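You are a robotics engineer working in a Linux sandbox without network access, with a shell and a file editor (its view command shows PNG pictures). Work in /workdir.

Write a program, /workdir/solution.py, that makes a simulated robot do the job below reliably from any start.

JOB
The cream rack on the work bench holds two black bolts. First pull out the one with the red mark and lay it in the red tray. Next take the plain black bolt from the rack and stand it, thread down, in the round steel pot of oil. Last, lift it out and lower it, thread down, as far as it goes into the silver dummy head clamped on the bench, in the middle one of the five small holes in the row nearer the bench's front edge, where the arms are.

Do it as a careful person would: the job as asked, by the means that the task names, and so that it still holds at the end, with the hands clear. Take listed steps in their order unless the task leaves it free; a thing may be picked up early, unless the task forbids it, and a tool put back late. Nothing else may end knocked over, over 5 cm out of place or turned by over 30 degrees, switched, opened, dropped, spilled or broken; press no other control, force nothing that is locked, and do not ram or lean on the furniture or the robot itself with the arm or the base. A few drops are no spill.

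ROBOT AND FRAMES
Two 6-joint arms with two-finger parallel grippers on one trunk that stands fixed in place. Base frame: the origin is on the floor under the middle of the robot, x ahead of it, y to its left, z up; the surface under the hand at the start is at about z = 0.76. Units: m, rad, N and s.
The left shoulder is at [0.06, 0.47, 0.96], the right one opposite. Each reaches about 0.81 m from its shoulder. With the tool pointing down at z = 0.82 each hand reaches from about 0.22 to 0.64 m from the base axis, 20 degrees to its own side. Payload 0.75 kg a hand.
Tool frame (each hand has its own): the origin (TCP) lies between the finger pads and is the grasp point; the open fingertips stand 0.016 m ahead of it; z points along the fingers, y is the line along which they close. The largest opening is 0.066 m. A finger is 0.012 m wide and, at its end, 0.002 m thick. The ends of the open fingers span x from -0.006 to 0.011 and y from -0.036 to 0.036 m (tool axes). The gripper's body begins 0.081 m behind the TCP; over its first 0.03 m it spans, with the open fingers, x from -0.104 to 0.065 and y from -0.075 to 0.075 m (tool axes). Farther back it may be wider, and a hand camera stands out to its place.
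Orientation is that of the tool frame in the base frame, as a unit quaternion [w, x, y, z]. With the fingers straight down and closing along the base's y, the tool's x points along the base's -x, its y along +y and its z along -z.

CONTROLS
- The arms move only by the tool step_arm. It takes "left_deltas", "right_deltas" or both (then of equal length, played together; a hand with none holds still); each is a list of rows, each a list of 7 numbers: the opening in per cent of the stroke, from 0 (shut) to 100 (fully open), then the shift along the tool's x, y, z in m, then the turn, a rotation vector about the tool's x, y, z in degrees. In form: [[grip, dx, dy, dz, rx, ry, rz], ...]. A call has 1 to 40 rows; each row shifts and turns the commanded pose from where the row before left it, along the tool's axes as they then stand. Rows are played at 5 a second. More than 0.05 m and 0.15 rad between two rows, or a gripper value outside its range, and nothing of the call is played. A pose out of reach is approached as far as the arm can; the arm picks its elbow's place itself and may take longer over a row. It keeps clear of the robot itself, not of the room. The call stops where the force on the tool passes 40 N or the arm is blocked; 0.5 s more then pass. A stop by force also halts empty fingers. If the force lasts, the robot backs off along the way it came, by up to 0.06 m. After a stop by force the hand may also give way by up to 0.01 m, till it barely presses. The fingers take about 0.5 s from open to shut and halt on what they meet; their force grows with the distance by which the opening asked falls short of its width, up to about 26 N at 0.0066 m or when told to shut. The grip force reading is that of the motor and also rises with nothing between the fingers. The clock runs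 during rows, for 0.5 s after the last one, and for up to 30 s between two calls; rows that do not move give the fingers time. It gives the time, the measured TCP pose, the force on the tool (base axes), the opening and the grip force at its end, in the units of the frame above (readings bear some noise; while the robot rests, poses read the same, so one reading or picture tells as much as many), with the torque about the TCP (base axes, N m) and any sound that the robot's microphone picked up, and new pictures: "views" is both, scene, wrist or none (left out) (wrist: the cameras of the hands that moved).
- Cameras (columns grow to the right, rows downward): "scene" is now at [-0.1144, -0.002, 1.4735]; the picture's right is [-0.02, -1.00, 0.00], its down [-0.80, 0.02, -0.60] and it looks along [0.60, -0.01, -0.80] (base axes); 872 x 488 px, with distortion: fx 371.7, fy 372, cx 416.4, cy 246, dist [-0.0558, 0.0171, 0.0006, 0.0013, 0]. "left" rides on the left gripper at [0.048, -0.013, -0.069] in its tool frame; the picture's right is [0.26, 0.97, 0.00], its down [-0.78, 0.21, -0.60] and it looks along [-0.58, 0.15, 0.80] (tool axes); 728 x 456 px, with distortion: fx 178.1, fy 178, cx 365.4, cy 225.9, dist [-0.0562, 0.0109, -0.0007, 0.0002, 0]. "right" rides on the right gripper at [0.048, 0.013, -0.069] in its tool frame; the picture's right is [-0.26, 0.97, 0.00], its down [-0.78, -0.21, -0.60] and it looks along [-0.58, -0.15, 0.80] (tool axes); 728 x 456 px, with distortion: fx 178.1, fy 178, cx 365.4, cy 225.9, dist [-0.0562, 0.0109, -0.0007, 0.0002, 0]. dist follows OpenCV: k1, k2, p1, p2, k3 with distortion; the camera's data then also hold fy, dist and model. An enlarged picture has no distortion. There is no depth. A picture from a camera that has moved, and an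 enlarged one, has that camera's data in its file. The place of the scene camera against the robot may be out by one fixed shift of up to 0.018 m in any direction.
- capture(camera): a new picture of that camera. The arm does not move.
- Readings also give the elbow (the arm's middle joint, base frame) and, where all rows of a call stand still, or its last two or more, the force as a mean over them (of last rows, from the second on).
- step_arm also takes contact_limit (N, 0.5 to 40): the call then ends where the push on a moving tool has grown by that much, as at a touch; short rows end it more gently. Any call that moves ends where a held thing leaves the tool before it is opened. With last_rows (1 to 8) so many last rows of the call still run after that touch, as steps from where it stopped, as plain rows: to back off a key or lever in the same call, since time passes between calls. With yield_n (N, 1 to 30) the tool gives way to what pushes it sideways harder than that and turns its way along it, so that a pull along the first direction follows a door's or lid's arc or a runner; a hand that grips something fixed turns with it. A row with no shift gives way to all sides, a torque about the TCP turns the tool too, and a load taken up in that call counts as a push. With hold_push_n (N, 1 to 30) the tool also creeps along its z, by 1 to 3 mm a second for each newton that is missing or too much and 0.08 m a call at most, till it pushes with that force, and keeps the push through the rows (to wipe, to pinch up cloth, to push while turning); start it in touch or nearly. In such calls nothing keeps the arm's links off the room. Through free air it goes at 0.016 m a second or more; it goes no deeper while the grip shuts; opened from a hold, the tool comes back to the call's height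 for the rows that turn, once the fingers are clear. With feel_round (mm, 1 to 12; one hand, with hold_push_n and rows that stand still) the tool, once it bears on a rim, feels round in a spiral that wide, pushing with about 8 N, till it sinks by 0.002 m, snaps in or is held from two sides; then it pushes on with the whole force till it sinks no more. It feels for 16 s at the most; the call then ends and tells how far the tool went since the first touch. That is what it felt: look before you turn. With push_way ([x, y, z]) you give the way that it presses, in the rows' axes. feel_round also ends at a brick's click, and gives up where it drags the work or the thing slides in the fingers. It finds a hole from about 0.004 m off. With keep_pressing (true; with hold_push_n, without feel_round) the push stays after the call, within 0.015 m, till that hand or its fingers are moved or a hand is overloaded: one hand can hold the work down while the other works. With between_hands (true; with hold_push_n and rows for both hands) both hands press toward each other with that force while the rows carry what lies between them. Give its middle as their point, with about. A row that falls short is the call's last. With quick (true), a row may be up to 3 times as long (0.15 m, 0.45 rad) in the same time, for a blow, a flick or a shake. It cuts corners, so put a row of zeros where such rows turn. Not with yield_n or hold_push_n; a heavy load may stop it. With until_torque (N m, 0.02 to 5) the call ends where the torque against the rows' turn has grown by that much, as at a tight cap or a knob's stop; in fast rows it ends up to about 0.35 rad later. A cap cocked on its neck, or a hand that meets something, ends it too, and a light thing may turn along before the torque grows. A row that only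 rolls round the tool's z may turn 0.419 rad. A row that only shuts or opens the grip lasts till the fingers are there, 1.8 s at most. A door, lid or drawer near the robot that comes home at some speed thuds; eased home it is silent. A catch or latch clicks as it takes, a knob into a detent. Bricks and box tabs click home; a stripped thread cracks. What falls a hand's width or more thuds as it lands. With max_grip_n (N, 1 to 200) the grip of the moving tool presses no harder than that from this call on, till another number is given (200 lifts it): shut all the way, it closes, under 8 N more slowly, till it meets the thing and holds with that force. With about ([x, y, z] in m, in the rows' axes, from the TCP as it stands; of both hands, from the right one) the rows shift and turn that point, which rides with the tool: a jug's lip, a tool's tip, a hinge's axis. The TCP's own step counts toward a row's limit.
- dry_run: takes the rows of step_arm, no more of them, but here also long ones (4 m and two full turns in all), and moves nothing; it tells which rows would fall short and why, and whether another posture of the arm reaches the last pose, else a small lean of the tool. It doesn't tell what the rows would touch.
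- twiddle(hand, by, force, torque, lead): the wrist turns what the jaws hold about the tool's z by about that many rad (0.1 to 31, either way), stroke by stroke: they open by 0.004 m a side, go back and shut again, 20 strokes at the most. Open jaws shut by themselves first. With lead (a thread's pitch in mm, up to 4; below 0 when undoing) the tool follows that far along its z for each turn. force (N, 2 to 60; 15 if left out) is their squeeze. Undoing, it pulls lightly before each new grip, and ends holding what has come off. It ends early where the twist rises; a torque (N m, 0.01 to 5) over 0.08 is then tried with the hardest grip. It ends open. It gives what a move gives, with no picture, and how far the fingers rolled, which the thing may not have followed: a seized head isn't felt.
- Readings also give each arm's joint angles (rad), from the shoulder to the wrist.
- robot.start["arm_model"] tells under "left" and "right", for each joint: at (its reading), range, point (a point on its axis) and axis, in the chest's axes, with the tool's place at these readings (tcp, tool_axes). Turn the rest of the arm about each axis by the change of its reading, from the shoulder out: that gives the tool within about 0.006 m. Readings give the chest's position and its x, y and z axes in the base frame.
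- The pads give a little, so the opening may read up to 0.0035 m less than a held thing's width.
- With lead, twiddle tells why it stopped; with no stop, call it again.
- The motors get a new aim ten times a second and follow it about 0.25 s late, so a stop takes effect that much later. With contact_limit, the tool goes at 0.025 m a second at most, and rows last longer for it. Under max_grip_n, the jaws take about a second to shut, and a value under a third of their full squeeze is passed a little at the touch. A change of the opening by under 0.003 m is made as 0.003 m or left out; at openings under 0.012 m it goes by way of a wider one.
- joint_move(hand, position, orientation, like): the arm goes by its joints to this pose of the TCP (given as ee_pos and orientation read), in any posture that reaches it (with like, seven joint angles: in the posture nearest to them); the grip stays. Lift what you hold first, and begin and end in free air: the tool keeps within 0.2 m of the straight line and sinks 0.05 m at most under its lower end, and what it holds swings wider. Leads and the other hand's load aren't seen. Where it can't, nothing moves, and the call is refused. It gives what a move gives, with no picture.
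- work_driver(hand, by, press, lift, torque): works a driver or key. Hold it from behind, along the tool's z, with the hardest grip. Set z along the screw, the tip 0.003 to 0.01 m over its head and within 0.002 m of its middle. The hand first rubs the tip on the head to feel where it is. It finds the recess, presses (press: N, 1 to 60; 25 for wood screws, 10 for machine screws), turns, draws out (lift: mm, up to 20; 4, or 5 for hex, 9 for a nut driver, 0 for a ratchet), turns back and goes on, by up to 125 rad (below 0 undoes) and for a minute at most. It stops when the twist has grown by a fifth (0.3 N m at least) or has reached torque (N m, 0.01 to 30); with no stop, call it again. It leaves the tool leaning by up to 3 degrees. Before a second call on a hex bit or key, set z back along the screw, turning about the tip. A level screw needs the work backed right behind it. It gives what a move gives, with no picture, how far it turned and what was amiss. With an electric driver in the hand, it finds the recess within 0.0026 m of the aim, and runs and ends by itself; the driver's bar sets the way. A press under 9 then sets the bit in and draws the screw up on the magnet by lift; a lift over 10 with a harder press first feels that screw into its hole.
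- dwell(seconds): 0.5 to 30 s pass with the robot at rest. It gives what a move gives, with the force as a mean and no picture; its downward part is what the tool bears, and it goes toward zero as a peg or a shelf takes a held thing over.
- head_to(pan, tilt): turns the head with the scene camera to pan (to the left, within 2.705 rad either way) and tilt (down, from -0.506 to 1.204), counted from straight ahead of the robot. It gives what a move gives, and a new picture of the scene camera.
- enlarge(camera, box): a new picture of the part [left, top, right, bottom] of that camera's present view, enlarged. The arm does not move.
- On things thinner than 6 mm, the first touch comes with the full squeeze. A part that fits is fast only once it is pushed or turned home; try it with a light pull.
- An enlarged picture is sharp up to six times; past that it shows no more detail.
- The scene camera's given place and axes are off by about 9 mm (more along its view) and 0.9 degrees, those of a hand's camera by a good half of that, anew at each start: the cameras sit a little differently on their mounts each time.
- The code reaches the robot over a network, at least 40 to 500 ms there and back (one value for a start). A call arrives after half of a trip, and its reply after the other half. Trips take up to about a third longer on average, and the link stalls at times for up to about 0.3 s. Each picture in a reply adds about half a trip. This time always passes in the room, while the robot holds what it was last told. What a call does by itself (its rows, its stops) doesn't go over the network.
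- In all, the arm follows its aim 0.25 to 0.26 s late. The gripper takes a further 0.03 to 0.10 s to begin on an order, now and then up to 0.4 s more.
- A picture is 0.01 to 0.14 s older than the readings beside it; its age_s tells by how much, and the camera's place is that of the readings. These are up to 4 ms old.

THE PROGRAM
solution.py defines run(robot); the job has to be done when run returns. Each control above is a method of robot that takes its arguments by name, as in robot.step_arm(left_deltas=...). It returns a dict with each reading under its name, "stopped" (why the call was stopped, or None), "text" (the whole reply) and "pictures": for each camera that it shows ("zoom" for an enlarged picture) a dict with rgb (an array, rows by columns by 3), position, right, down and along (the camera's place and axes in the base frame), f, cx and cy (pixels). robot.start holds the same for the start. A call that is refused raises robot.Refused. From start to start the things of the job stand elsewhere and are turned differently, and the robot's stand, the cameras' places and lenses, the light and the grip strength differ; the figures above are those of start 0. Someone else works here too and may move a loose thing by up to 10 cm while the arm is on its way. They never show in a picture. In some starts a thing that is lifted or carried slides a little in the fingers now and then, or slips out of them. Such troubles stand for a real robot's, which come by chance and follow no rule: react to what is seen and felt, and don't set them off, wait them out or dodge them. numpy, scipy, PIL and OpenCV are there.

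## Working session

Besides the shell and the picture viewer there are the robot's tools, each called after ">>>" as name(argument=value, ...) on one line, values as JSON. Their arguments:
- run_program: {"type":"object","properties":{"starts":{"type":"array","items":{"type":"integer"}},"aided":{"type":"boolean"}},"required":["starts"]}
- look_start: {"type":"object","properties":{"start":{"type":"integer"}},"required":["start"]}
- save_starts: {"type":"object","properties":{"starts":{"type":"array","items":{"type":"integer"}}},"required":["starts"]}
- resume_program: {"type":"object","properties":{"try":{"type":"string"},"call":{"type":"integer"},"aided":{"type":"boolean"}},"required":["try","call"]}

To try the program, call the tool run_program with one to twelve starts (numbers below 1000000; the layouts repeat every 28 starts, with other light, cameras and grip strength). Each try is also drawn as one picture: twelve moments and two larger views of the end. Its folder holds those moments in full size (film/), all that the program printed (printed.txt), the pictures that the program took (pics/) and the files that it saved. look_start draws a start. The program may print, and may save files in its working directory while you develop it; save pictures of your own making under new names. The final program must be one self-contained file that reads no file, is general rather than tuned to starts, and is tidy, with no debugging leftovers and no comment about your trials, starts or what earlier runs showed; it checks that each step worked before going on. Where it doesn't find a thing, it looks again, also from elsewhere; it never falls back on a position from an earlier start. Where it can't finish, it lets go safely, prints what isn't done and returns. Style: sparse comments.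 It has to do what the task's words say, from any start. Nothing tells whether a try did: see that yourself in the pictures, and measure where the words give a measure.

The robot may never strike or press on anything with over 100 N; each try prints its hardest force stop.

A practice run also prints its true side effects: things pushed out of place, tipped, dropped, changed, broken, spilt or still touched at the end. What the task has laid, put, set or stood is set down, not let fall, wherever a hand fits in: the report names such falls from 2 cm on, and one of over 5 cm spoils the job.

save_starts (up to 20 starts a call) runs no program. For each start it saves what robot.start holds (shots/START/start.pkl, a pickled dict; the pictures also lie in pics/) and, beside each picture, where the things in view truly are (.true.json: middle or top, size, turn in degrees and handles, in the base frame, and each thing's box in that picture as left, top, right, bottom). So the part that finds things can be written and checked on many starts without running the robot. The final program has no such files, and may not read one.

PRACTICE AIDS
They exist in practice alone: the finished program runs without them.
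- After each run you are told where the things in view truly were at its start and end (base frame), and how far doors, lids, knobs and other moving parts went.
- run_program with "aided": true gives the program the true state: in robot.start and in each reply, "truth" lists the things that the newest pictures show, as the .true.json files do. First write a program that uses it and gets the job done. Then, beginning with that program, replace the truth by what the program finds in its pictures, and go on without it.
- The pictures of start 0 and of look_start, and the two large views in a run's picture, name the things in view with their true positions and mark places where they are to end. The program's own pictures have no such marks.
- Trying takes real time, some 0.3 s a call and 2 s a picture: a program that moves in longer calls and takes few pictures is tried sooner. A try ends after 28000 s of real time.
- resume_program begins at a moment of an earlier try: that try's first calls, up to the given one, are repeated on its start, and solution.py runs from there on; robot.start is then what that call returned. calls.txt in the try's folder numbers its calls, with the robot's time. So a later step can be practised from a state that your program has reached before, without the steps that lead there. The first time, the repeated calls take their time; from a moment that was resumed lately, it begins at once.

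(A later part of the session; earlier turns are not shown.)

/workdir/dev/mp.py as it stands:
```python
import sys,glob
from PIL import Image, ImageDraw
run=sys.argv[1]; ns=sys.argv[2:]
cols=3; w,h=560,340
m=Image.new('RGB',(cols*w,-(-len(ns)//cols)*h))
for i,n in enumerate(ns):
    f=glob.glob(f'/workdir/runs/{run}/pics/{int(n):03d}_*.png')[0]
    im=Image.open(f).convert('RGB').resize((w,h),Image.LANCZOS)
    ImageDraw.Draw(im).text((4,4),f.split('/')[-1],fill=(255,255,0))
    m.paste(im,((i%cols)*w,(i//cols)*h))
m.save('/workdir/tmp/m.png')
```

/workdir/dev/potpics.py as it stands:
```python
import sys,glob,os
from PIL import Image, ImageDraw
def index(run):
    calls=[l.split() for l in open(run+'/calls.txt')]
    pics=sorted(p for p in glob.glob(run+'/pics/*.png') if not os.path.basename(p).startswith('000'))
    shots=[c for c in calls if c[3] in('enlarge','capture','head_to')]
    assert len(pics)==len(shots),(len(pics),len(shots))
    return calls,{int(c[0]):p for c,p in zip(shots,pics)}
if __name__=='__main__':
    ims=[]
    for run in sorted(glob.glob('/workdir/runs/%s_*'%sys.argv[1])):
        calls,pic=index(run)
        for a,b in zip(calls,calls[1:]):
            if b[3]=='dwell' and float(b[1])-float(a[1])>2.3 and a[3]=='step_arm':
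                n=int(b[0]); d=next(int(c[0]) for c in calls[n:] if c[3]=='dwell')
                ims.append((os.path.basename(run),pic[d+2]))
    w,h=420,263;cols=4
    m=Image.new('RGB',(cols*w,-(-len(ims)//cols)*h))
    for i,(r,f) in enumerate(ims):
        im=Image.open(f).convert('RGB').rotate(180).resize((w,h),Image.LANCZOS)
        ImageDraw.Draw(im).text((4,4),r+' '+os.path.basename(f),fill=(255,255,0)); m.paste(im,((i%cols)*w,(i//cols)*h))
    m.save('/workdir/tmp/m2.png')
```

>>> run_program(starts=[6021,6051,6080,6110,6140,6170,6199,6229,6259,6289,6318,6348])

```text
start 6021: the program ran to its end; ended at 343 s after 188 calls; force stops 0; side effects: none; picture: runs/061_start6021/film.png
truly, at the start (base frame, m): red-marked reject bolt middle [0.55, -0.312, 0.837], turned 48.0 degrees; reject tray top [0.374, -0.024, 0.764], turned 118.0 degrees; head bolt middle [0.5, -0.268, 0.837], turned -90.0 degrees; steel oil pot middle [0.358, -0.262, 0.79], turned 61.0 degrees; red parts tray middle [0.374, -0.024, 0.78], turned 118.0 degrees; black run-in button middle [0.515, -0.402, 0.836], slid to -0.0 (shut 0.0, open 0.004); green run-out button middle [0.515, -0.462, 0.836], slid to -0.0 (shut 0.0, open 0.004); bolt rack middle [0.6, -0.29, 0.79], turned -90.0 degrees; main switch middle [0.655, -0.432, 0.844], turned to 90.0 degrees (shut 0.0, open 90.0); dummy head on the bench middle [0.63, 0.033, 0.843], turned -90.0 degrees
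truly, at the end (base frame, m): red-marked reject bolt middle [0.399, 0.0, 0.771], turned 38.0 degrees; reject tray top [0.374, -0.024, 0.764], turned 118.0 degrees; head bolt middle [0.582, 0.045, 0.843], turned -105.0 degrees; steel oil pot middle [0.358, -0.262, 0.79], turned 61.0 degrees; probe tool zero button middle [0.518, 0.403, 1.016], slid to -0.0 (shut 0.0, open 0.004); probe tool slide switch middle [0.518, 0.447, 1.016], slid to 0.0 (shut 0.0, open 0.012); multi-probe tool middle [0.531, 0.535, 0.973], turned -90.0 degrees; black run-in button middle [0.515, -0.402, 0.836], slid to -0.0 (shut 0.0, open 0.004); fourth probe middle [0.52, 0.439, 0.845], slid to -0.0 (shut 0.0, open 0.014); green run-out button middle [0.515, -0.462, 0.836], slid to -0.0 (shut 0.0, open 0.004); third probe middle [0.52, 0.535, 0.845], slid to -0.0 (shut 0.0, open 0.014); second probe middle [0.52, 0.631, 0.845], slid to -0.0 (shut 0.0, open 0.014); main switch middle [0.655, -0.432, 0.844], turned to 90.0 degrees (shut 0.0, open 90.0)
truly, parts that move: black run-in button slides from 0 (shut) to 4 (open) mm: -0 at the start, -0 to -0 on the way, -0 at the end; green run-out button slides from 0 (shut) to 4 (open) mm: -0 at the start, -0 to -0 on the way, -0 at the end; main switch turns from 0 (shut) to 90 (open) degrees: 90 at the start, 90 to 90 on the way, 90 at the end; probe tool zero button slides from 0 (shut) to 4 (open) mm: -0 at the start, -0 to -0 on the way, -0 at the end; probe tool slide switch slides from 0 (shut) to 12 (open) mm: 0 at the start, 0 to 0 on the way, 0 at the end; fourth probe slides from 0 (shut) to 14 (open) mm: -0 at the start, -0 to -0 on the way, -0 at the end; third probe slides from 0 (shut) to 14 (open) mm: -0 at the start, -0 to -0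 on the way, -0 at the end; second probe slides from 0 (shut) to 14 (open) mm: -0 at the start, -0 to -0 on the way, -0 at the end
Done

start 6051: the program ran to its end; ended at 448 s after 206 calls; force stops 0; side effects: none; picture: runs/061_start6051/film.png
truly, at the start (base frame, m): red-marked reject bolt middle [0.55, -0.262, 0.837], turned 48.0 degrees; reject tray top [0.369, 0.197, 0.764], turned -67.0 degrees; head bolt middle [0.5, -0.218, 0.837], turned -90.0 degrees; steel oil pot middle [0.292, -0.131, 0.79], turned 41.0 degrees; red parts tray middle [0.369, 0.197, 0.78], turned -67.0 degrees; dummy head on the bench middle [0.63, 0.083, 0.843], turned -90.0 degrees; green run-out button middle [0.515, -0.412, 0.836], slid to -0.0 (shut 0.0, open 0.004); probe tool zero button middle [0.518, 0.453, 1.016], slid to -0.0 (shut 0.0, open 0.004)
truly, at the end (base frame, m): red-marked reject bolt middle [0.362, 0.199, 0.771], turned 27.0 degrees; reject tray top [0.369, 0.197, 0.764], turned -67.0 degrees; head bolt middle [0.582, 0.096, 0.843], turned -15.0 degrees; steel oil pot middle [0.292, -0.131, 0.79], turned 41.0 degrees; probe tool zero button middle [0.518, 0.453, 1.016], slid to -0.0 (shut 0.0, open 0.004); probe tool slide switch middle [0.518, 0.497, 1.016], slid to 0.0 (shut 0.0, open 0.012); right seat foot middle [0.52, 0.441, 0.89], slid to -0.0 (shut 0.0, open 0.003); multi-probe tool middle [0.531, 0.585, 0.973], turned -90.0 degrees; green run-out button middle [0.515, -0.412, 0.836], slid to -0.0 (shut 0.0, open 0.004); fourth probe middle [0.52, 0.489, 0.845], slid to -0.0 (shut 0.0, open 0.014); black run-in button middle [0.515, -0.352, 0.836], slid to -0.0 (shut 0.0, open 0.004); third probe middle [0.52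, 0.585, 0.845], slid to -0.0 (shut 0.0, open 0.014); red parts tray middle [0.369, 0.197, 0.78], turned -67.0 degrees; second probe middle [0.52, 0.681, 0.845], slid to -0.0 (shut 0.0, open 0.014); left seat foot middle [0.52, 0.729, 0.89], slid to -0.0 (shut 0.0, open 0.003); main switch middle [0.655, -0.382, 0.844], turned to 90.0 degrees (shut 0.0, open 90.0)
truly, parts that move: green run-out button slides from 0 (shut) to 4 (open) mm: -0 at the start, -0 to -0 on the way, -0 at the end; probe tool zero button slides from 0 (shut) to 4 (open) mm: -0 at the start, -0 to -0 on the way, -0 at the end; black run-in button slides from 0 (shut) to 4 (open) mm: -0 at the start, -0 to -0 on the way, -0 at the end; main switch turns from 0 (shut) to 90 (open) degrees: 90 at the start, 90 to 90 on the way, 90 at the end; probe tool slide switch slides from 0 (shut) to 12 (open) mm: 0 at the start, 0 to 0 on the way, 0 at the end; right seat foot slides from 0 (shut) to 3 (open) mm: -0 at the start, -0 to -0 on the way, -0 at the end; fourth probe slides from 0 (shut) to 14 (open) mm: -0 at the start, -0 to -0 on the way, -0 at the end; third probe slides from 0 (shut) to 14 (open) mm: -0 at the start, -0 to -0 on the way, -0 at the end
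Done

start 6080: the program ran to its end; ended at 561 s after 267 calls; force stops 0; side effects: none; picture: runs/061_start6080/film.png
truly, at the start (base frame, m): red-marked reject bolt middle [0.55, -0.312, 0.837], turned 48.0 degrees; reject tray top [0.292, 0.092, 0.764], turned 18.0 degrees; head bolt middle [0.5, -0.268, 0.837], turned -90.0 degrees; steel oil pot middle [0.442, -0.117, 0.79], turned -99.0 degrees; red parts tray middle [0.292, 0.092, 0.78], turned 18.0 degrees; dummy head on the bench middle [0.63, 0.033, 0.843], turned -90.0 degrees; right seat foot middle [0.52, 0.391, 0.89], slid to -0.0 (shut 0.0, open 0.003); black run-in button middle [0.515, -0.402, 0.836], slid to -0.0 (shut 0.0, open 0.004); fourth probe middle [0.52, 0.439, 0.845], slid to -0.0 (shut 0.0, open 0.014)
truly, at the end (base frame, m): red-marked reject bolt middle [0.293, 0.091, 0.771], turned -80.0 degrees; reject tray top [0.292, 0.092, 0.764], turned 18.0 degrees; head bolt middle [0.582, 0.046, 0.843], turned -111.0 degrees; steel oil pot middle [0.435, -0.116, 0.79], turned -98.0 degrees; probe tool zero button middle [0.518, 0.403, 1.016], slid to -0.0 (shut 0.0, open 0.004); probe tool slide switch middle [0.518, 0.447, 1.016], slid to 0.0 (shut 0.0, open 0.012); multi-probe tool middle [0.531, 0.535, 0.973], turned -90.0 degrees; fourth probe middle [0.52, 0.439, 0.845], slid to -0.0 (shut 0.0, open 0.014); black run-in button middle [0.515, -0.402, 0.836], slid to -0.0 (shut 0.0, open 0.004); green run-out button middle [0.515, -0.462, 0.836], slid to -0.0 (shut 0.0, open 0.004); third probe middle [0.52, 0.535, 0.845], slid to -0.0 (shut 0.0, open 0.014); second probe middle [0.52, 0.631, 0.845], slid to -0.0 (shut 0.0, open 0.014); main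 switch middle [0.655, -0.432, 0.844], turned to 90.0 degrees (shut 0.0, open 90.0)
truly, parts that move: right seat foot slides from 0 (shut) to 3 (open) mm: -0 at the start, -0 to -0 on the way, -0 at the end; black run-in button slides from 0 (shut) to 4 (open) mm: -0 at the start, -0 to -0 on the way, -0 at the end; fourth probe slides from 0 (shut) to 14 (open) mm: -0 at the start, -0 to -0 on the way, -0 at the end; green run-out button slides from 0 (shut) to 4 (open) mm: -0 at the start, -0 to -0 on the way, -0 at the end; main switch turns from 0 (shut) to 90 (open) degrees: 90 at the start, 90 to 90 on the way, 90 at the end; third probe slides from 0 (shut) to 14 (open) mm: -0 at the start, -0 to -0 on the way, -0 at the end; second probe slides from 0 (shut) to 14 (open) mm: -0 at the start, -0 to -0 on the way, -0 at the end; probe tool zero button slides from 0 (shut) to 4 (open) mm: -0 at the start, -0 to -0 on the way, -0 at the end
Trouble: the plain bolt slipped out of the right hand
Done

start 6110: the program ran to its end; ended at 754 s after 329 calls; force stops 0; side effects: none; picture: runs/061_start6110/film.png
truly, at the start (base frame, m): red-marked reject bolt middle [0.55, -0.212, 0.837], turned 48.0 degrees; reject tray top [0.369, 0.305, 0.764], turned 176.0 degrees; head bolt middle [0.5, -0.168, 0.837], turned -90.0 degrees; steel oil pot middle [0.418, 0.036, 0.79], turned -20.0 degrees; red parts tray middle [0.369, 0.305, 0.78], turned 176.0 degrees; probe tool zero button middle [0.518, 0.503, 1.016], slid to -0.0 (shut 0.0, open 0.004); dummy head on the bench middle [0.63, 0.133, 0.843], turned -90.0 degrees; probe tool slide switch middle [0.518, 0.547, 1.016], slid to 0.0 (shut 0.0, open 0.012); fourth probe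 middle [0.52, 0.539, 0.845], slid to -0.0 (shut 0.0, open 0.014); green run-out button middle [0.515, -0.362, 0.836], slid to -0.0 (shut 0.0, open 0.004)
truly, at the end (base frame, m): red-marked reject bolt middle [0.372, 0.292, 0.771], turned -94.0 degrees; reject tray top [0.369, 0.305, 0.764], turned 176.0 degrees; head bolt middle [0.583, 0.145, 0.843], turned 157.0 degrees; steel oil pot middle [0.412, -0.003, 0.79], turned -18.0 degrees; probe tool zero button middle [0.518, 0.503, 1.016], slid to -0.0 (shut 0.0, open 0.004); probe tool slide switch middle [0.518, 0.547, 1.016], slid to 0.0 (shut 0.0, open 0.012); right seat foot middle [0.52, 0.491, 0.89], slid to -0.0 (shut 0.0, open 0.003); multi-probe tool middle [0.531, 0.635, 0.973], turned -90.0 degrees; green run-out button middle [0.515, -0.362, 0.836], slid to -0.0 (shut 0.0, open 0.004); red parts tray middle [0.369, 0.305, 0.78], turned 176.0 degrees; fourth probe middle [0.52, 0.539, 0.845], slid to -0.0 (shut 0.0, open 0.014); black run-in button middle [0.515, -0.302, 0.836], slid to -0.0 (shut 0.0, open 0.004); third probe middle [0.52, 0.635, 0.845], slid to -0.0 (shut 0.0, open 0.014)
truly, parts that move: probe tool zero button slides from 0 (shut) to 4 (open) mm: -0 at the start, -0 to -0 on the way, -0 at the end; probe tool slide switch slides from 0 (shut) to 12 (open) mm: 0 at the start, 0 to 0 on the way, 0 at the end; fourth probe slides from 0 (shut) to 14 (open) mm: -0 at the start, -0 to -0 on the way, -0 at the end; green run-out button slides from 0 (shut) to 4 (open) mm: -0 at the start, -0 to -0 on the way, -0 at the end; black run-in button slides from 0 (shut) to 4 (open) mm: -0 at the start, -0 to -0 on the way, -0 at the end; third probe slides from 0 (shut) to 14 (open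) mm: -0 at the start, -0 to -0 on the way, -0 at the end; right seat foot slides from 0 (shut) to 3 (open) mm: -0 at the start, -0 to -0 on the way, -0 at the end; main switch turns from 0 (shut) to 90 (open) degrees: 90 at the start, 90 to 90 on the way, 90 at the end
Trouble: the plain bolt does not show in the right hand
Trouble: the plain bolt slipped out of the left hand
Trouble: the plain bolt slipped out of the left hand
Done

start 6140: the program ran to its end; ended at 343 s after 184 calls; force stops 0; side effects: none; picture: runs/061_start6140/film.png
truly, at the start (base frame, m): red-marked reject bolt middle [0.55, -0.312, 0.837], turned 48.0 degrees; reject tray top [0.292, 0.096, 0.764], turned -51.0 degrees; head bolt middle [0.5, -0.268, 0.837], turned -90.0 degrees; steel oil pot middle [0.301, -0.235, 0.79], turned -142.0 degrees; red parts tray middle [0.292, 0.096, 0.78], turned -51.0 degrees; black run-in button middle [0.515, -0.402, 0.836], slid to -0.0 (shut 0.0, open 0.004); dummy head on the bench middle [0.63, 0.033, 0.843], turned -90.0 degrees; green run-out button middle [0.515, -0.462, 0.836], slid to -0.0 (shut 0.0, open 0.004); right seat foot middle [0.52, 0.391, 0.89], slid to -0.0 (shut 0.0, open 0.003); bolt rack middle [0.6, -0.29, 0.79], turned -90.0 degrees; main switch middle [0.655, -0.432, 0.844], turned to 90.0 degrees (shut 0.0, open 90.0); probe tool slide switch middle [0.518, 0.447, 1.016], slid to 0.0 (shut 0.0, open 0.012)
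truly, at the end (base frame, m): red-marked reject bolt middle [0.293, 0.102, 0.771], turned -138.0 degrees; reject tray top [0.292, 0.096, 0.764], turned -51.0 degrees; head bolt middle [0.582, 0.045, 0.843], turned -107.0 degrees; steel oil pot middle [0.301, -0.235, 0.79], turned -141.0 degrees; probe tool zero button middle [0.518, 0.403, 1.016], slid to -0.0 (shut 0.0, open 0.004); probe tool slide switch middle [0.518, 0.447, 1.016], slid to 0.0 (shut 0.0, open 0.012); multi-probe tool middle [0.531, 0.535, 0.973], turned -90.0 degrees; fourth probe middle [0.52, 0.439, 0.845], slid to -0.0 (shut 0.0, open 0.014); black run-in button middle [0.515, -0.402, 0.836], slid to -0.0 (shut 0.0, open 0.004); green run-out button middle [0.515, -0.462, 0.836], slid to -0.0 (shut 0.0, open 0.004); third probe middle [0.52, 0.535, 0.845], slid to -0.0 (shut 0.0, open 0.014); second probe middle [0.52, 0.631, 0.845], slid to -0.0 (shut 0.0, open 0.014); left seat foot middle [0.52, 0.679, 0.89], slid to -0.0 (shut 0.0, open 0.003); main switch middle [0.655, -0.432, 0.844], turned to 90.0 degrees (shut 0.0, open 90.0)
truly, parts that move: black run-in button slides from 0 (shut) to 4 (open) mm: -0 at the start, -0 to -0 on the way, -0 at the end; green run-out button slides from 0 (shut) to 4 (open) mm: -0 at the start, -0 to -0 on the way, -0 at the end; right seat foot slides from 0 (shut) to 3 (open) mm: -0 at the start, -0 to -0 on the way, -0 at the end; main switch turns from 0 (shut) to 90 (open) degrees: 90 at the start, 90 to 90 on the way, 90 at the end; probe tool slide switch slides from 0 (shut) to 12 (open) mm: 0 at the start, 0 to 0 on the way, 0 at the end; fourth probe slides from 0 (shut) to 14 (open) mm: -0 at the start, -0 to -0 on the way, -0 at the end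; third probe slides from 0 (shut) to 14 (open) mm: -0 at the start, -0 to -0 on the way, -0 at the end; probe tool zero button slides from 0 (shut) to 4 (open) mm: -0 at the start, -0 to -0 on the way, -0 at the end
Done

start 6170: the program ran to its end; ended at 342 s after 184 calls; force stops 0; side effects: none; picture: runs/061_start6170/film.png
truly, at the start (base frame, m): red-marked reject bolt middle [0.55, -0.312, 0.837], turned 48.0 degrees; reject tray top [0.327, 0.067, 0.764], turned -105.0 degrees; head bolt middle [0.5, -0.268, 0.837], turned -90.0 degrees; steel oil pot middle [0.42, -0.184, 0.79], turned 8.0 degrees; red parts tray middle [0.327, 0.067, 0.78], turned -105.0 degrees; dummy head on the bench middle [0.63, 0.033, 0.843], turned -90.0 degrees; black run-in button middle [0.515, -0.403, 0.836], slid to -0.0 (shut 0.0, open 0.004); probe tool zero button middle [0.518, 0.403, 1.016], slid to -0.0 (shut 0.0, open 0.004); green run-out button middle [0.515, -0.463, 0.836], slid to -0.0 (shut 0.0, open 0.004); right seat foot middle [0.52, 0.391, 0.89], slid to -0.0 (shut 0.0, open 0.003); probe tool slide switch middle [0.518, 0.447, 1.016], slid to 0.0 (shut 0.0, open 0.012); bolt rack middle [0.6, -0.29, 0.79], turned -90.0 degrees; fourth probe middle [0.52, 0.439, 0.845], slid to -0.0 (shut 0.0, open 0.014)
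truly, at the end (base frame, m): red-marked reject bolt middle [0.329, 0.067, 0.771], turned -177.0 degrees; reject tray top [0.327, 0.067, 0.764], turned -105.0 degrees; head bolt middle [0.582, 0.044, 0.843], turned -74.0 degrees; steel oil pot middle [0.42, -0.184, 0.79], turned 8.0 degrees; probe tool zero button middle [0.518, 0.403, 1.016], slid to -0.0 (shut 0.0, open 0.004); probe tool slide switch middle [0.518, 0.447, 1.016], slid to 0.0 (shut 0.0, open 0.012); multi-probe tool middle [0.531, 0.535, 0.973], turned -90.0 degrees; fourth probe middle [0.52, 0.439, 0.845], slid to -0.0 (shut 0.0, open 0.014); black run-in button middle [0.515, -0.403, 0.836], slid to -0.0 (shut 0.0, open 0.004); green run-out button middle [0.515, -0.463, 0.836], slid to -0.0 (shut 0.0, open 0.004); third probe middle [0.52, 0.535, 0.845], slid to -0.0 (shut 0.0, open 0.014); second probe middle [0.52, 0.631, 0.845], slid to -0.0 (shut 0.0, open 0.014); main switch middle [0.655, -0.433, 0.844], turned to 90.0 degrees (shut 0.0, open 90.0)
truly, parts that move: black run-in button slides from 0 (shut) to 4 (open) mm: -0 at the start, -0 to -0 on the way, -0 at the end; probe tool zero button slides from 0 (shut) to 4 (open) mm: -0 at the start, -0 to -0 on the way, -0 at the end; green run-out button slides from 0 (shut) to 4 (open) mm: -0 at the start, -0 to -0 on the way, -0 at the end; right seat foot slides from 0 (shut) to 3 (open) mm: -0 at the start, -0 to -0 on the way, -0 at the end; probe tool slide switch slides from 0 (shut) to 12 (open) mm: 0 at the start, 0 to 0 on the way, 0 at the end; fourth probe slides from 0 (shut) to 14 (open) mm: -0 at the start, -0 to -0 on the way, -0 at the end; main switch turns from 0 (shut) to 90 (open) degrees: 90 at the start, 90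 to 90 on the way, 90 at the end; third probe slides from 0 (shut) to 14 (open) mm: -0 at the start, -0 to -0 on the way, -0 at the end
Done

start 6199: the program ran to its end; ended at 399 s after 183 calls; force stops 0; side effects: none; picture: runs/061_start6199/film.png
truly, at the start (base frame, m): red-marked reject bolt middle [0.55, -0.262, 0.837], turned 48.0 degrees; reject tray top [0.354, 0.09, 0.764], turned -68.0 degrees; head bolt middle [0.5, -0.218, 0.837], turned -90.0 degrees; steel oil pot middle [0.364, -0.1, 0.79], turned 158.0 degrees; red parts tray middle [0.354, 0.09, 0.78], turned -68.0 degrees; black run-in button middle [0.515, -0.353, 0.836], slid to -0.0 (shut 0.0, open 0.004); green run-out button middle [0.515, -0.413, 0.836], slid to -0.0 (shut 0.0, open 0.004); bolt rack middle [0.6, -0.24, 0.79], turned -90.0 degrees; dummy head on the bench middle [0.63, 0.083, 0.843], turned -90.0 degrees; main switch middle [0.655, -0.383, 0.844], turned to 90.0 degrees (shut 0.0, open 90.0)
truly, at the end (base frame, m): red-marked reject bolt middle [0.356, 0.095, 0.771], turned -143.0 degrees; reject tray top [0.354, 0.09, 0.764], turned -68.0 degrees; head bolt middle [0.583, 0.095, 0.843], turned -40.0 degrees; steel oil pot middle [0.364, -0.1, 0.79], turned 158.0 degrees; probe tool zero button middle [0.518, 0.453, 1.016], slid to -0.0 (shut 0.0, open 0.004); probe tool slide switch middle [0.518, 0.497, 1.016], slid to 0.0 (shut 0.0, open 0.012); right seat foot middle [0.52, 0.441, 0.89], slid to -0.0 (shut 0.0, open 0.003); multi-probe tool middle [0.531, 0.585, 0.973], turned -90.0 degrees; fifth probe middle [0.52, 0.393, 0.845], slid to -0.0 (shut 0.0, open 0.014); green run-out button middle [0.515, -0.413, 0.836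], slid to -0.0 (shut 0.0, open 0.004); fourth probe middle [0.52, 0.489, 0.845], slid to -0.0 (shut 0.0, open 0.014); black run-in button middle [0.515, -0.353, 0.836], slid to -0.0 (shut 0.0, open 0.004); third probe middle [0.52, 0.585, 0.845], slid to -0.0 (shut 0.0, open 0.014); second probe middle [0.52, 0.681, 0.845], slid to -0.0 (shut 0.0, open 0.014); main switch middle [0.655, -0.383, 0.844], turned to 90.0 degrees (shut 0.0, open 90.0)
truly, parts that move: black run-in button slides from 0 (shut) to 4 (open) mm: -0 at the start, -0 to -0 on the way, -0 at the end; green run-out button slides from 0 (shut) to 4 (open) mm: -0 at the start, -0 to -0 on the way, -0 at the end; main switch turns from 0 (shut) to 90 (open) degrees: 90 at the start, 90 to 90 on the way, 90 at the end; right seat foot slides from 0 (shut) to 3 (open) mm: -0 at the start, -0 to -0 on the way, -0 at the end; fourth probe slides from 0 (shut) to 14 (open) mm: -0 at the start, -0 to -0 on the way, -0 at the end; third probe slides from 0 (shut) to 14 (open) mm: -0 at the start, -0 to -0 on the way, -0 at the end; probe tool zero button slides from 0 (shut) to 4 (open) mm: -0 at the start, -0 to -0 on the way, -0 at the end; probe tool slide switch slides from 0 (shut) to 12 (open) mm: 0 at the start, 0 to 0 on the way, 0 at the end
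Done

start 6229: the program ran to its end; ended at 411 s after 190 calls; force stops 0; side effects: none; picture: runs/061_start6229/film.png
truly, at the start (base frame, m): red-marked reject bolt middle [0.55, -0.212, 0.837], turned 48.0 degrees; reject tray top [0.286, 0.186, 0.764], turned 115.0 degrees; head bolt middle [0.5, -0.168, 0.837], turned -90.0 degrees; steel oil pot middle [0.298, -0.004, 0.79], turned -22.0 degrees; red parts tray middle [0.286, 0.186, 0.78], turned 115.0 degrees; dummy head on the bench middle [0.63, 0.133, 0.843], turned -90.0 degrees; right seat foot middle [0.52, 0.491, 0.89], slid to -0.0 (shut 0.0, open 0.003)
truly, at the end (base frame, m): red-marked reject bolt middle [0.297, 0.192, 0.771], turned -165.0 degrees; reject tray top [0.284, 0.185, 0.764], turned 115.0 degrees; head bolt middle [0.582, 0.146, 0.843], turned -6.0 degrees; steel oil pot middle [0.298, -0.004, 0.79], turned -22.0 degrees; probe tool zero button middle [0.518, 0.503, 1.016], slid to -0.0 (shut 0.0, open 0.004); probe tool slide switch middle [0.518, 0.547, 1.016], slid to 0.0 (shut 0.0, open 0.012); right seat foot middle [0.52, 0.491, 0.89], slid to -0.0 (shut 0.0, open 0.003); multi-probe tool middle [0.531, 0.635, 0.973], turned -90.0 degrees; fifth probe middle [0.52, 0.443, 0.845], slid to -0.0 (shut 0.0, open 0.014); green run-out button middle [0.515, -0.362, 0.836], slid to -0.0 (shut 0.0, open 0.004); fourth probe middle [0.52, 0.539, 0.845], slid to -0.0 (shut 0.0, open 0.014); black run-in button middle [0.515, -0.302, 0.836], slid to -0.0 (shut 0.0, open 0.004); third probe middle [0.52, 0.635, 0.845], slid to -0.0 (shut 0.0, open 0.014); red parts tray middle [0.284, 0.185, 0.78], turned 115.0 degrees
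truly, parts that move: right seat foot slides from 0 (shut) to 3 (open) mm: -0 at the start, -0 to -0 on the way, -0 at the end; green run-out button slides from 0 (shut) to 4 (open) mm: -0 at the start, -0 to -0 on the way, -0 at the end; black run-in button slides from 0 (shut) to 4 (open) mm: -0 at the start, -0 to -0 on the way, -0 at the end; fourth probe slides from 0 (shut) to 14 (open) mm: -0 at the start, -0 to -0 on the way, -0 at the end; third probe slides from 0 (shut) to 14 (open) mm: -0 at the start, -0 to -0 on the way, -0 at the end; probe tool zero button slides from 0 (shut) to 4 (open) mm: -0 at the start, -0 to -0 on the way, -0 at the end; probe tool slide switch slides from 0 (shut) to 12 (open) mm: 0 at the start, 0 to 0 on the way, 0 at the end; main switch turns from 0 (shut) to 90 (open) degrees: 90 at the start, 90 to 90 on the way, 90 at the end
Done

start 6259: the program ran to its end; ended at 404 s after 197 calls; force stops 0; side effects: none; picture: runs/061_start6259/film.png
truly, at the start (base frame, m): red-marked reject bolt middle [0.55, -0.312, 0.837], turned 48.0 degrees; reject tray top [0.321, 0.224, 0.764], turned 0.0 degrees; head bolt middle [0.5, -0.268, 0.837], turned -90.0 degrees; steel oil pot middle [0.305, -0.255, 0.79], turned 57.0 degrees; black run-in button middle [0.515, -0.403, 0.836], slid to -0.0 (shut 0.0, open 0.004); green run-out button middle [0.515, -0.463, 0.836], slid to -0.0 (shut 0.0, open 0.004); red parts tray middle [0.321, 0.224, 0.78], turned 0.0 degrees; bolt rack middle [0.6, -0.29, 0.79], turned -90.0 degrees; main switch middle [0.655, -0.433, 0.844], turned to 90.0 degrees (shut 0.0, open 90.0); dummy head on the bench middle [0.63, 0.033, 0.843], turned -90.0 degrees; probe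 tool zero button middle [0.518, 0.403, 1.016], slid to -0.0 (shut 0.0, open 0.004); right seat foot middle [0.52, 0.391, 0.89], slid to -0.0 (shut 0.0, open 0.003)
truly, at the end (base frame, m): red-marked reject bolt middle [0.32, 0.226, 0.771], turned 92.0 degrees; reject tray top [0.321, 0.224, 0.764], turned 0.0 degrees; head bolt middle [0.582, 0.045, 0.843], turned -109.0 degrees; steel oil pot middle [0.305, -0.255, 0.79], turned 57.0 degrees; probe tool zero button middle [0.518, 0.403, 1.016], slid to -0.0 (shut 0.0, open 0.004); probe tool slide switch middle [0.518, 0.447, 1.016], slid to 0.0 (shut 0.0, open 0.012); multi-probe tool middle [0.531, 0.535, 0.973], turned -90.0 degrees; right seat foot middle [0.52, 0.391, 0.89], slid to -0.0 (shut 0.0, open 0.003); black run-in button middle [0.515, -0.403, 0.836], slid to -0.0 (shut 0.0, open 0.004); fourth probe middle [0.52, 0.439, 0.845], slid to -0.0 (shut 0.0, open 0.014); green run-out button middle [0.515, -0.463, 0.836], slid to -0.0 (shut 0.0, open 0.004); third probe middle [0.52, 0.535, 0.845], slid to -0.0 (shut 0.0, open 0.014); red parts tray middle [0.321, 0.224, 0.78], turned 0.0 degrees; second probe middle [0.52, 0.631, 0.845], slid to -0.0 (shut 0.0, open 0.014); main switch middle [0.655, -0.433, 0.844], turned to 90.0 degrees (shut 0.0, open 90.0)
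truly, parts that move: black run-in button slides from 0 (shut) to 4 (open) mm: -0 at the start, -0 to -0 on the way, -0 at the end; green run-out button slides from 0 (shut) to 4 (open) mm: -0 at the start, -0 to -0 on the way, -0 at the end; main switch turns from 0 (shut) to 90 (open) degrees: 90 at the start, 90 to 90 on the way, 90 at the end; probe tool zero button slides from 0 (shut) to 4 (open) mm: -0 at the start, -0 to -0 on the way, -0 at the end; right seat foot slides from 0 (shut) to 3 (open) mm: -0 at the start, -0 to -0 on the way, -0 at the end; probe tool slide switch slides from 0 (shut) to 12 (open) mm: 0 at the start, 0 to 0 on the way, 0 at the end; fourth probe slides from 0 (shut) to 14 (open) mm: -0 at the start, -0 to -0 on the way, -0 at the end; third probe slides from 0 (shut) to 14 (open) mm: -0 at the start, -0 to -0 on the way, -0 at the end
Done

start 6289: the program ran to its end; ended at 401 s after 200 calls; force stops 0; side effects: none; picture: runs/061_start6289/film.png
truly, at the start (base frame, m): red-marked reject bolt middle [0.55, -0.312, 0.837], turned 48.0 degrees; reject tray top [0.31, 0.197, 0.764], turned -16.0 degrees; head bolt middle [0.5, -0.268, 0.837], turned -90.0 degrees; steel oil pot middle [0.307, -0.096, 0.79], turned -141.0 degrees; black run-in button middle [0.515, -0.402, 0.836], slid to -0.0 (shut 0.0, open 0.004); green run-out button middle [0.515, -0.462, 0.836], slid to -0.0 (shut 0.0, open 0.004); red parts tray middle [0.31, 0.197, 0.78], turned -16.0 degrees; bolt rack middle [0.6, -0.29, 0.79], turned -90.0 degrees; main switch middle [0.655, -0.432, 0.844], turned to 90.0 degrees (shut 0.0, open 90.0); dummy head on the bench middle [0.63, 0.033, 0.843], turned -90.0 degrees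; right seat foot middle [0.52, 0.391, 0.89], slid to -0.0 (shut 0.0, open 0.003); red emergency stop button middle [0.75, -0.432, 0.857], slid to 0.0 (shut 0.0, open 0.008); probe tool slide switch middle [0.518, 0.447, 1.016], slid to 0.0 (shut 0.0, open 0.012)
truly, at the end (base frame, m): red-marked reject bolt middle [0.307, 0.2, 0.771], turned 75.0 degrees; reject tray top [0.31, 0.197, 0.764], turned -16.0 degrees; head bolt middle [0.582, 0.045, 0.843], turned -23.0 degrees; steel oil pot middle [0.307, -0.096, 0.79], turned -141.0 degrees; probe tool zero button middle [0.518, 0.403, 1.016], slid to -0.0 (shut 0.0, open 0.004); probe tool slide switch middle [0.518, 0.447, 1.016], slid to 0.0 (shut 0.0, open 0.012); multi-probe tool middle [0.531, 0.535, 0.973], turned -90.0 degrees; right seat foot middle [0.52, 0.391, 0.89], slid to -0.0 (shut 0.0, open 0.003); fourth probe middle [0.52, 0.439, 0.845], slid to -0.0 (shut 0.0, open 0.014); black run-in button middle [0.515, -0.402, 0.836], slid to -0.0 (shut 0.0, open 0.004); green run-out button middle [0.515, -0.462, 0.836], slid to -0.0 (shut 0.0, open 0.004); third probe middle [0.52, 0.535, 0.845], slid to -0.0 (shut 0.0, open 0.014); red parts tray middle [0.31, 0.197, 0.78], turned -16.0 degrees; second probe middle [0.52, 0.631, 0.845], slid to -0.0 (shut 0.0, open 0.014); main switch middle [0.655, -0.432, 0.844], turned to 90.0 degrees (shut 0.0, open 90.0)
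truly, parts that move: black run-in button slides from 0 (shut) to 4 (open) mm: -0 at the start, -0 to -0 on the way, -0 at the end; green run-out button slides from 0 (shut) to 4 (open) mm: -0 at the start, -0 to -0 on the way, -0 at the end; main switch turns from 0 (shut) to 90 (open) degrees: 90 at the start, 90 to 90 on the way, 90 at the end; right seat foot slides from 0 (shut) to 3 (open) mm: -0 at the start, -0 to -0 on the way, -0 at the end; red emergency stop button slides from 0 (shut) to 8 (open) mm: 0 at the start, 0 to 0 on the way, 0 at the end; probe tool slide switch slides from 0 (shut) to 12 (open) mm: 0 at the start, 0 to 0 on the way, 0 at the end; fourth probe slides from 0 (shut) to 14 (open) mm: -0 at the start, -0 to -0 on the way, -0 at the end; third probe slides from 0 (shut) to 14 (open) mm: -0 at the start, -0 to -0 on the way, -0 at the end
Done

start 6318: the program ran to its end; ended at 347 s after 188 calls; force stops 0; side effects: none; picture: runs/061_start6318/film.png
truly, at the start (base frame, m): red-marked reject bolt middle [0.55, -0.262, 0.837], turned 48.0 degrees; reject tray top [0.367, 0.067, 0.764], turned -71.0 degrees; head bolt middle [0.5, -0.218, 0.837], turned -90.0 degrees; steel oil pot middle [0.353, -0.182, 0.79], turned -35.0 degrees; red parts tray middle [0.367, 0.067, 0.78], turned -71.0 degrees; black run-in button middle [0.515, -0.352, 0.836], slid to -0.0 (shut 0.0, open 0.004); dummy head on the bench middle [0.63, 0.083, 0.843], turned -90.0 degrees; green run-out button middle [0.515, -0.412, 0.836], slid to -0.0 (shut 0.0, open 0.004); bolt rack middle [0.6, -0.24, 0.79], turned -90.0 degrees; main switch middle [0.655, -0.382, 0.844], turned to 90.0 degrees (shut 0.0, open 90.0);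 probe tool zero button middle [0.518, 0.453, 1.016], slid to -0.0 (shut 0.0, open 0.004)
truly, at the end (base frame, m): red-marked reject bolt middle [0.366, 0.071, 0.771], turned -154.0 degrees; reject tray top [0.367, 0.067, 0.764], turned -71.0 degrees; head bolt middle [0.582, 0.096, 0.843], turned -56.0 degrees; steel oil pot middle [0.353, -0.182, 0.79], turned -34.0 degrees; probe tool zero button middle [0.518, 0.453, 1.016], slid to -0.0 (shut 0.0, open 0.004); probe tool slide switch middle [0.518, 0.497, 1.016], slid to 0.0 (shut 0.0, open 0.012); multi-probe tool middle [0.531, 0.585, 0.973], turned -90.0 degrees; fifth probe middle [0.52, 0.393, 0.845], slid to -0.0 (shut 0.0, open 0.014); green run-out button middle [0.515, -0.412, 0.836], slid to -0.0 (shut 0.0, open 0.004); fourth probe middle [0.52, 0.489, 0.845], slid to -0.0 (shut 0.0, open 0.014); black run-in button middle [0.515, -0.352, 0.836], slid to -0.0 (shut 0.0, open 0.004); third probe middle [0.52, 0.585, 0.845], slid to -0.0 (shut 0.0, open 0.014); second probe middle [0.52, 0.681, 0.845], slid to -0.0 (shut 0.0, open 0.014); left seat foot middle [0.52, 0.729, 0.89], slid to -0.0 (shut 0.0, open 0.003)
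truly, parts that move: black run-in button slides from 0 (shut) to 4 (open) mm: -0 at the start, -0 to -0 on the way, -0 at the end; green run-out button slides from 0 (shut) to 4 (open) mm: -0 at the start, -0 to -0 on the way, -0 at the end; main switch turns from 0 (shut) to 90 (open) degrees: 90 at the start, 90 to 90 on the way, 90 at the end; probe tool zero button slides from 0 (shut) to 4 (open) mm: -0 at the start, -0 to -0 on the way, -0 at the end; probe tool slide switch slides from 0 (shut) to 12 (open) mm: 0 at the start, 0 to 0 on the way, 0 at the end; fourth probe slides from 0 (shut) to 14 (open) mm: -0 at the start, -0 to -0 on the way, -0 at the end; third probe slides from 0 (shut) to 14 (open) mm: -0 at the start, -0 to -0 on the way, -0 at the end; second probe slides from 0 (shut) to 14 (open) mm: -0 at the start, -0 to -0 on the way, -0 at the end
Done

start 6348: the program ran to its end; ended at 395 s after 184 calls; force stops 0; side effects: none; picture: runs/061_start6348/film.png
truly, at the start (base frame, m): red-marked reject bolt middle [0.55, -0.262, 0.837], turned 48.0 degrees; reject tray top [0.305, 0.054, 0.764], turned -65.0 degrees; head bolt middle [0.5, -0.218, 0.837], turned -90.0 degrees; steel oil pot middle [0.377, -0.156, 0.79], turned -46.0 degrees; red parts tray middle [0.305, 0.054, 0.78], turned -65.0 degrees; black run-in button middle [0.515, -0.352, 0.836], slid to -0.0 (shut 0.0, open 0.004); green run-out button middle [0.515, -0.412, 0.836], slid to -0.0 (shut 0.0, open 0.004); bolt rack middle [0.6, -0.24, 0.79], turned -90.0 degrees; main switch middle [0.655, -0.382, 0.844], turned to 90.0 degrees (shut 0.0, open 90.0); dummy head on the bench middle [0.63, 0.083, 0.843], turned -90.0 degrees
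truly, at the end (base frame, m): red-marked reject bolt middle [0.301, 0.056, 0.771], turned -133.0 degrees; reject tray top [0.305, 0.054, 0.764], turned -65.0 degrees; head bolt middle [0.582, 0.095, 0.843], turned -60.0 degrees; steel oil pot middle [0.377, -0.156, 0.79], turned -46.0 degrees; probe tool zero button middle [0.518, 0.453, 1.016], slid to -0.0 (shut 0.0, open 0.004); probe tool slide switch middle [0.518, 0.497, 1.016], slid to 0.0 (shut 0.0, open 0.012); right seat foot middle [0.52, 0.441, 0.89], slid to -0.0 (shut 0.0, open 0.003); multi-probe tool middle [0.531, 0.585, 0.973], turned -90.0 degrees; green run-out button middle [0.515, -0.412, 0.836], slid to -0.0 (shut 0.0, open 0.004); fourth probe middle [0.52, 0.489, 0.845], slid to -0.0 (shut 0.0, open 0.014); black run-in button middle [0.515, -0.352, 0.836], slid to -0.0 (shut 0.0, open 0.004); third probe middle [0.52, 0.585, 0.845], slid to -0.0 (shut 0.0, open 0.014); second probe middle [0.52, 0.681, 0.845], slid to -0.0 (shut 0.0, open 0.014); left seat foot middle [0.52, 0.729, 0.89], slid to -0.0 (shut 0.0, open 0.003); main switch middle [0.655, -0.382, 0.844], turned to 90.0 degrees (shut 0.0, open 90.0)
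truly, parts that move: black run-in button slides from 0 (shut) to 4 (open) mm: -0 at the start, -0 to -0 on the way, -0 at the end; green run-out button slides from 0 (shut) to 4 (open) mm: -0 at the start, -0 to -0 on the way, -0 at the end; main switch turns from 0 (shut) to 90 (open) degrees: 90 at the start, 90 to 90 on the way, 90 at the end; right seat foot slides from 0 (shut) to 3 (open) mm: -0 at the start, -0 to -0 on the way, -0 at the end; fourth probe slides from 0 (shut) to 14 (open) mm: -0 at the start, -0 to -0 on the way, -0 at the end; third probe slides from 0 (shut) to 14 (open) mm: -0 at the start, -0 to -0 on the way, -0 at the end; second probe slides from 0 (shut) to 14 (open) mm: -0 at the start, -0 to -0 on the way, -0 at the end; left seat foot slides from 0 (shut) to 3 (open) mm: -0 at the start, -0 to -0 on the way, -0 at the end
Done
```

```bash
cd /workdir && cp solution.py tmp/fallback_061.py; python3 dev/potpics.py 061; python3 - <<'F'
import sys; sys.path.insert(0,'dev')
from potpics import index
import os
for r,a,b in (('runs/061_start6110',118,290),('runs/061_start6080',150,235)):
    calls,pic=index(r)
    out=[]
    for c in calls[a:b]:
        n=int(c[0]); out.append(f"{n}:{c[1]}{c[3][:1]}"+('#'+os.path.basename(pic[n])[:3] if n in pic else ''))
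    print(r,' '.join(out))
F
```

```text
runs/061_start6110 119:270.2s 120:271.2j 121:272.6s 122:277.8s 123:278.9j 124:280.2d 125:280.5e#154 126:281.2e#156 127:285.1s 128:287.0s 129:288.6s 130:291.9s 131:295.1s 132:296.1j 133:296.5e#164 134:298.4d 135:298.7e#166 136:299.4c#167 137:302.5s 138:303.6j 139:303.9e#170 140:305.8d 141:306.1e#172 142:306.8c#173 143:310.8s 144:313.8s 145:316.9s 146:319.9s 147:322.9s 148:326.0s 149:329.0s 150:330.3d 151:330.7e#184 152:331.4c#185 153:336.0s 154:336.3e#187 155:342.2e#188 156:344.1d 157:344.5e#190 158:347.5s 159:348.6j 160:348.9e#194 161:350.8d 162:351.2e#196 163:352.0c#197 164:360.0s 165:361.1j 166:361.5e#200 167:362.7e#201 168:372.5s 169:373.6j 170:375.1h#205 171:375.6e#206 172:385.4s 173:386.5j 174:387.8d 175:388.2e#210 176:388.9e#211 177:393.2s 178:394.3j 179:394.6e#214 180:396.7d 181:397.1e#217 182:397.9e#218 183:402.2s 184:404.9s 185:406.2d 186:406.6e#222 187:407.3e#223 188:410.9s 189:412.5s 190:415.3d 191:417.0s 192:419.0s 193:419.4e#230 194:421.4d 195:421.7e#232 196:422.5e#233 197:434.1s 198:435.2j 199:436.9s 200:443.7s 201:444.8j 202:446.1d 203:446.4e#241 204:447.2e#242 205:451.7s 206:453.6s 207:455.2s 208:458.5s 209:462.4s 210:463.4j 211:464.8d 212:465.1e#250 213:466.0e#251 214:471.5s 215:472.5j 216:478.1s 217:479.2j 218:479.5e#257 219:487.7e#258 220:489.8d 221:490.1e#260 222:492.8h#261 223:493.3e#262 224:497.0e#263 225:499.3s 226:505.0s 227:506.1j 228:507.4d 229:507.8e#268 230:513.8s 231:514.8j 232:521.4s 233:522.8d 234:523.2e#274 235:530.2s 236:531.3j 237:532.7d 238:533.0e#278 239:533.8e#279 240:539.5s 241:541.3s 242:543.1s 243:545.8s 244:547.7s 245:549.3s 246:551.4s 247:556.7s 248:557.8j 249:563.8s 250:564.8j 251:565.1e#292 252:573.5e#293 253:575.5d 254:575.9e#295 255:578.3h#296 256:578.8e#297 257:582.5e#298 258:584.8s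 259:589.9s 260:591.0j 261:592.4d 262:592.7e#303 263:598.0s 264:599.0j 265:606.0s 266:607.3d 267:607.6e#308 268:614.2s 269:615.3j 270:616.6d 271:616.9e#313 272:617.7e#314 273:623.3s 274:625.2s 275:626.8s 276:628.9s 277:636.6s 278:637.7j 279:640.4s 280:642.4s 281:644.0s 282:646.1s 283:648.0s 284:653.3s 285:654.8d 286:655.1e#329 287:659.7s 288:660.9j 289:662.2d 290:662.5e#333
runs/061_start6080 151:312.5s 152:318.6s 153:319.5j 154:320.7d 155:320.8e#187 156:327.1s 157:328.0j 158:330.0e#190 159:332.4e#192 160:333.9s 161:338.4s 162:339.3j 163:340.4d 164:340.6e#197 165:345.1s 166:346.0j 167:353.0s 168:354.1d 169:354.3e#203 170:361.6s 171:362.4j 172:363.6d 173:363.7e#207 174:364.2e#208 175:371.1s 176:372.8s 177:374.5s 178:376.9s 179:378.6s 180:380.0s 181:383.1s 182:392.4s 183:394.4s 184:395.3j 185:395.5e#221 186:397.1d 187:397.2e#223 188:397.6e#224 189:402.4s 190:404.8s 191:407.2s 192:409.7s 193:410.8d 194:411.0e#230 195:411.4e#231 196:414.5s 197:415.7s 198:418.4d 199:419.8s 200:421.7s 201:421.8e#238 202:423.5d 203:423.6e#240 204:424.2e#241 205:434.8s 206:435.6j 207:437.1s 208:443.5s 209:444.4j 210:445.6d 211:445.7e#249 212:446.3e#250 213:450.4s 214:452.1s 215:453.5s 216:456.8s 217:462.1s 218:463.0j 219:464.1d 220:464.3e#258 221:464.8e#259 222:469.1s 223:471.7s 224:474.4s 225:477.1s 226:479.7s 227:482.4s 228:483.5d 229:483.6e#268 230:484.1e#269 231:488.6s 232:491.2s 233:493.9s 234:496.6s 235:499.2s
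```

View /workdir/tmp/m2.png

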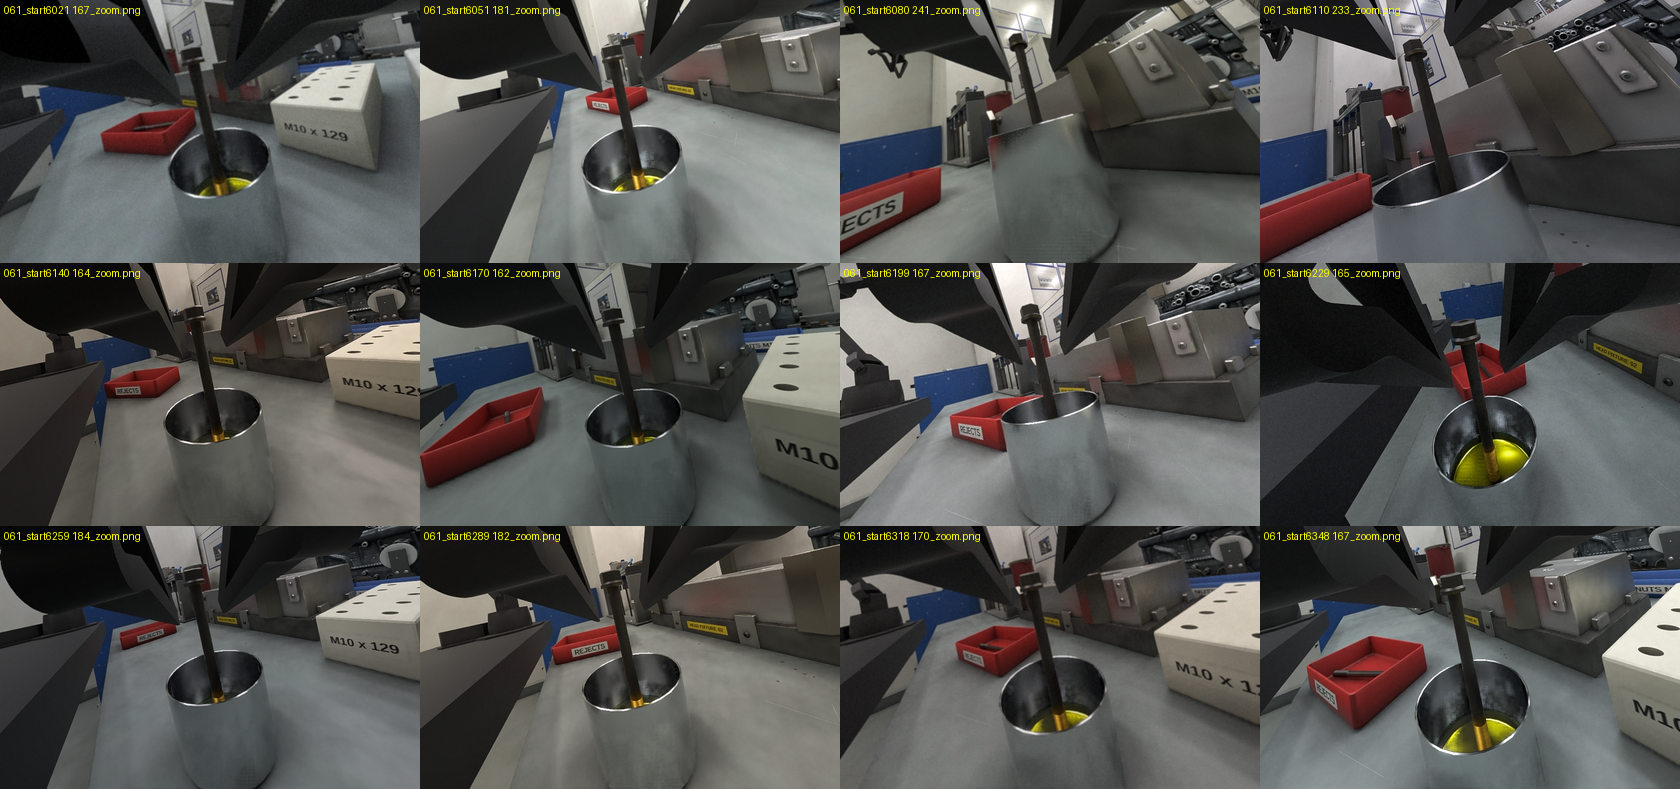

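```bash
cd /workdir && python3 dev/mp.py 061_start6110 164 166 167 170 172 173 184 185 188 196 197 201 206 210 211
```

```text
(no output)
```

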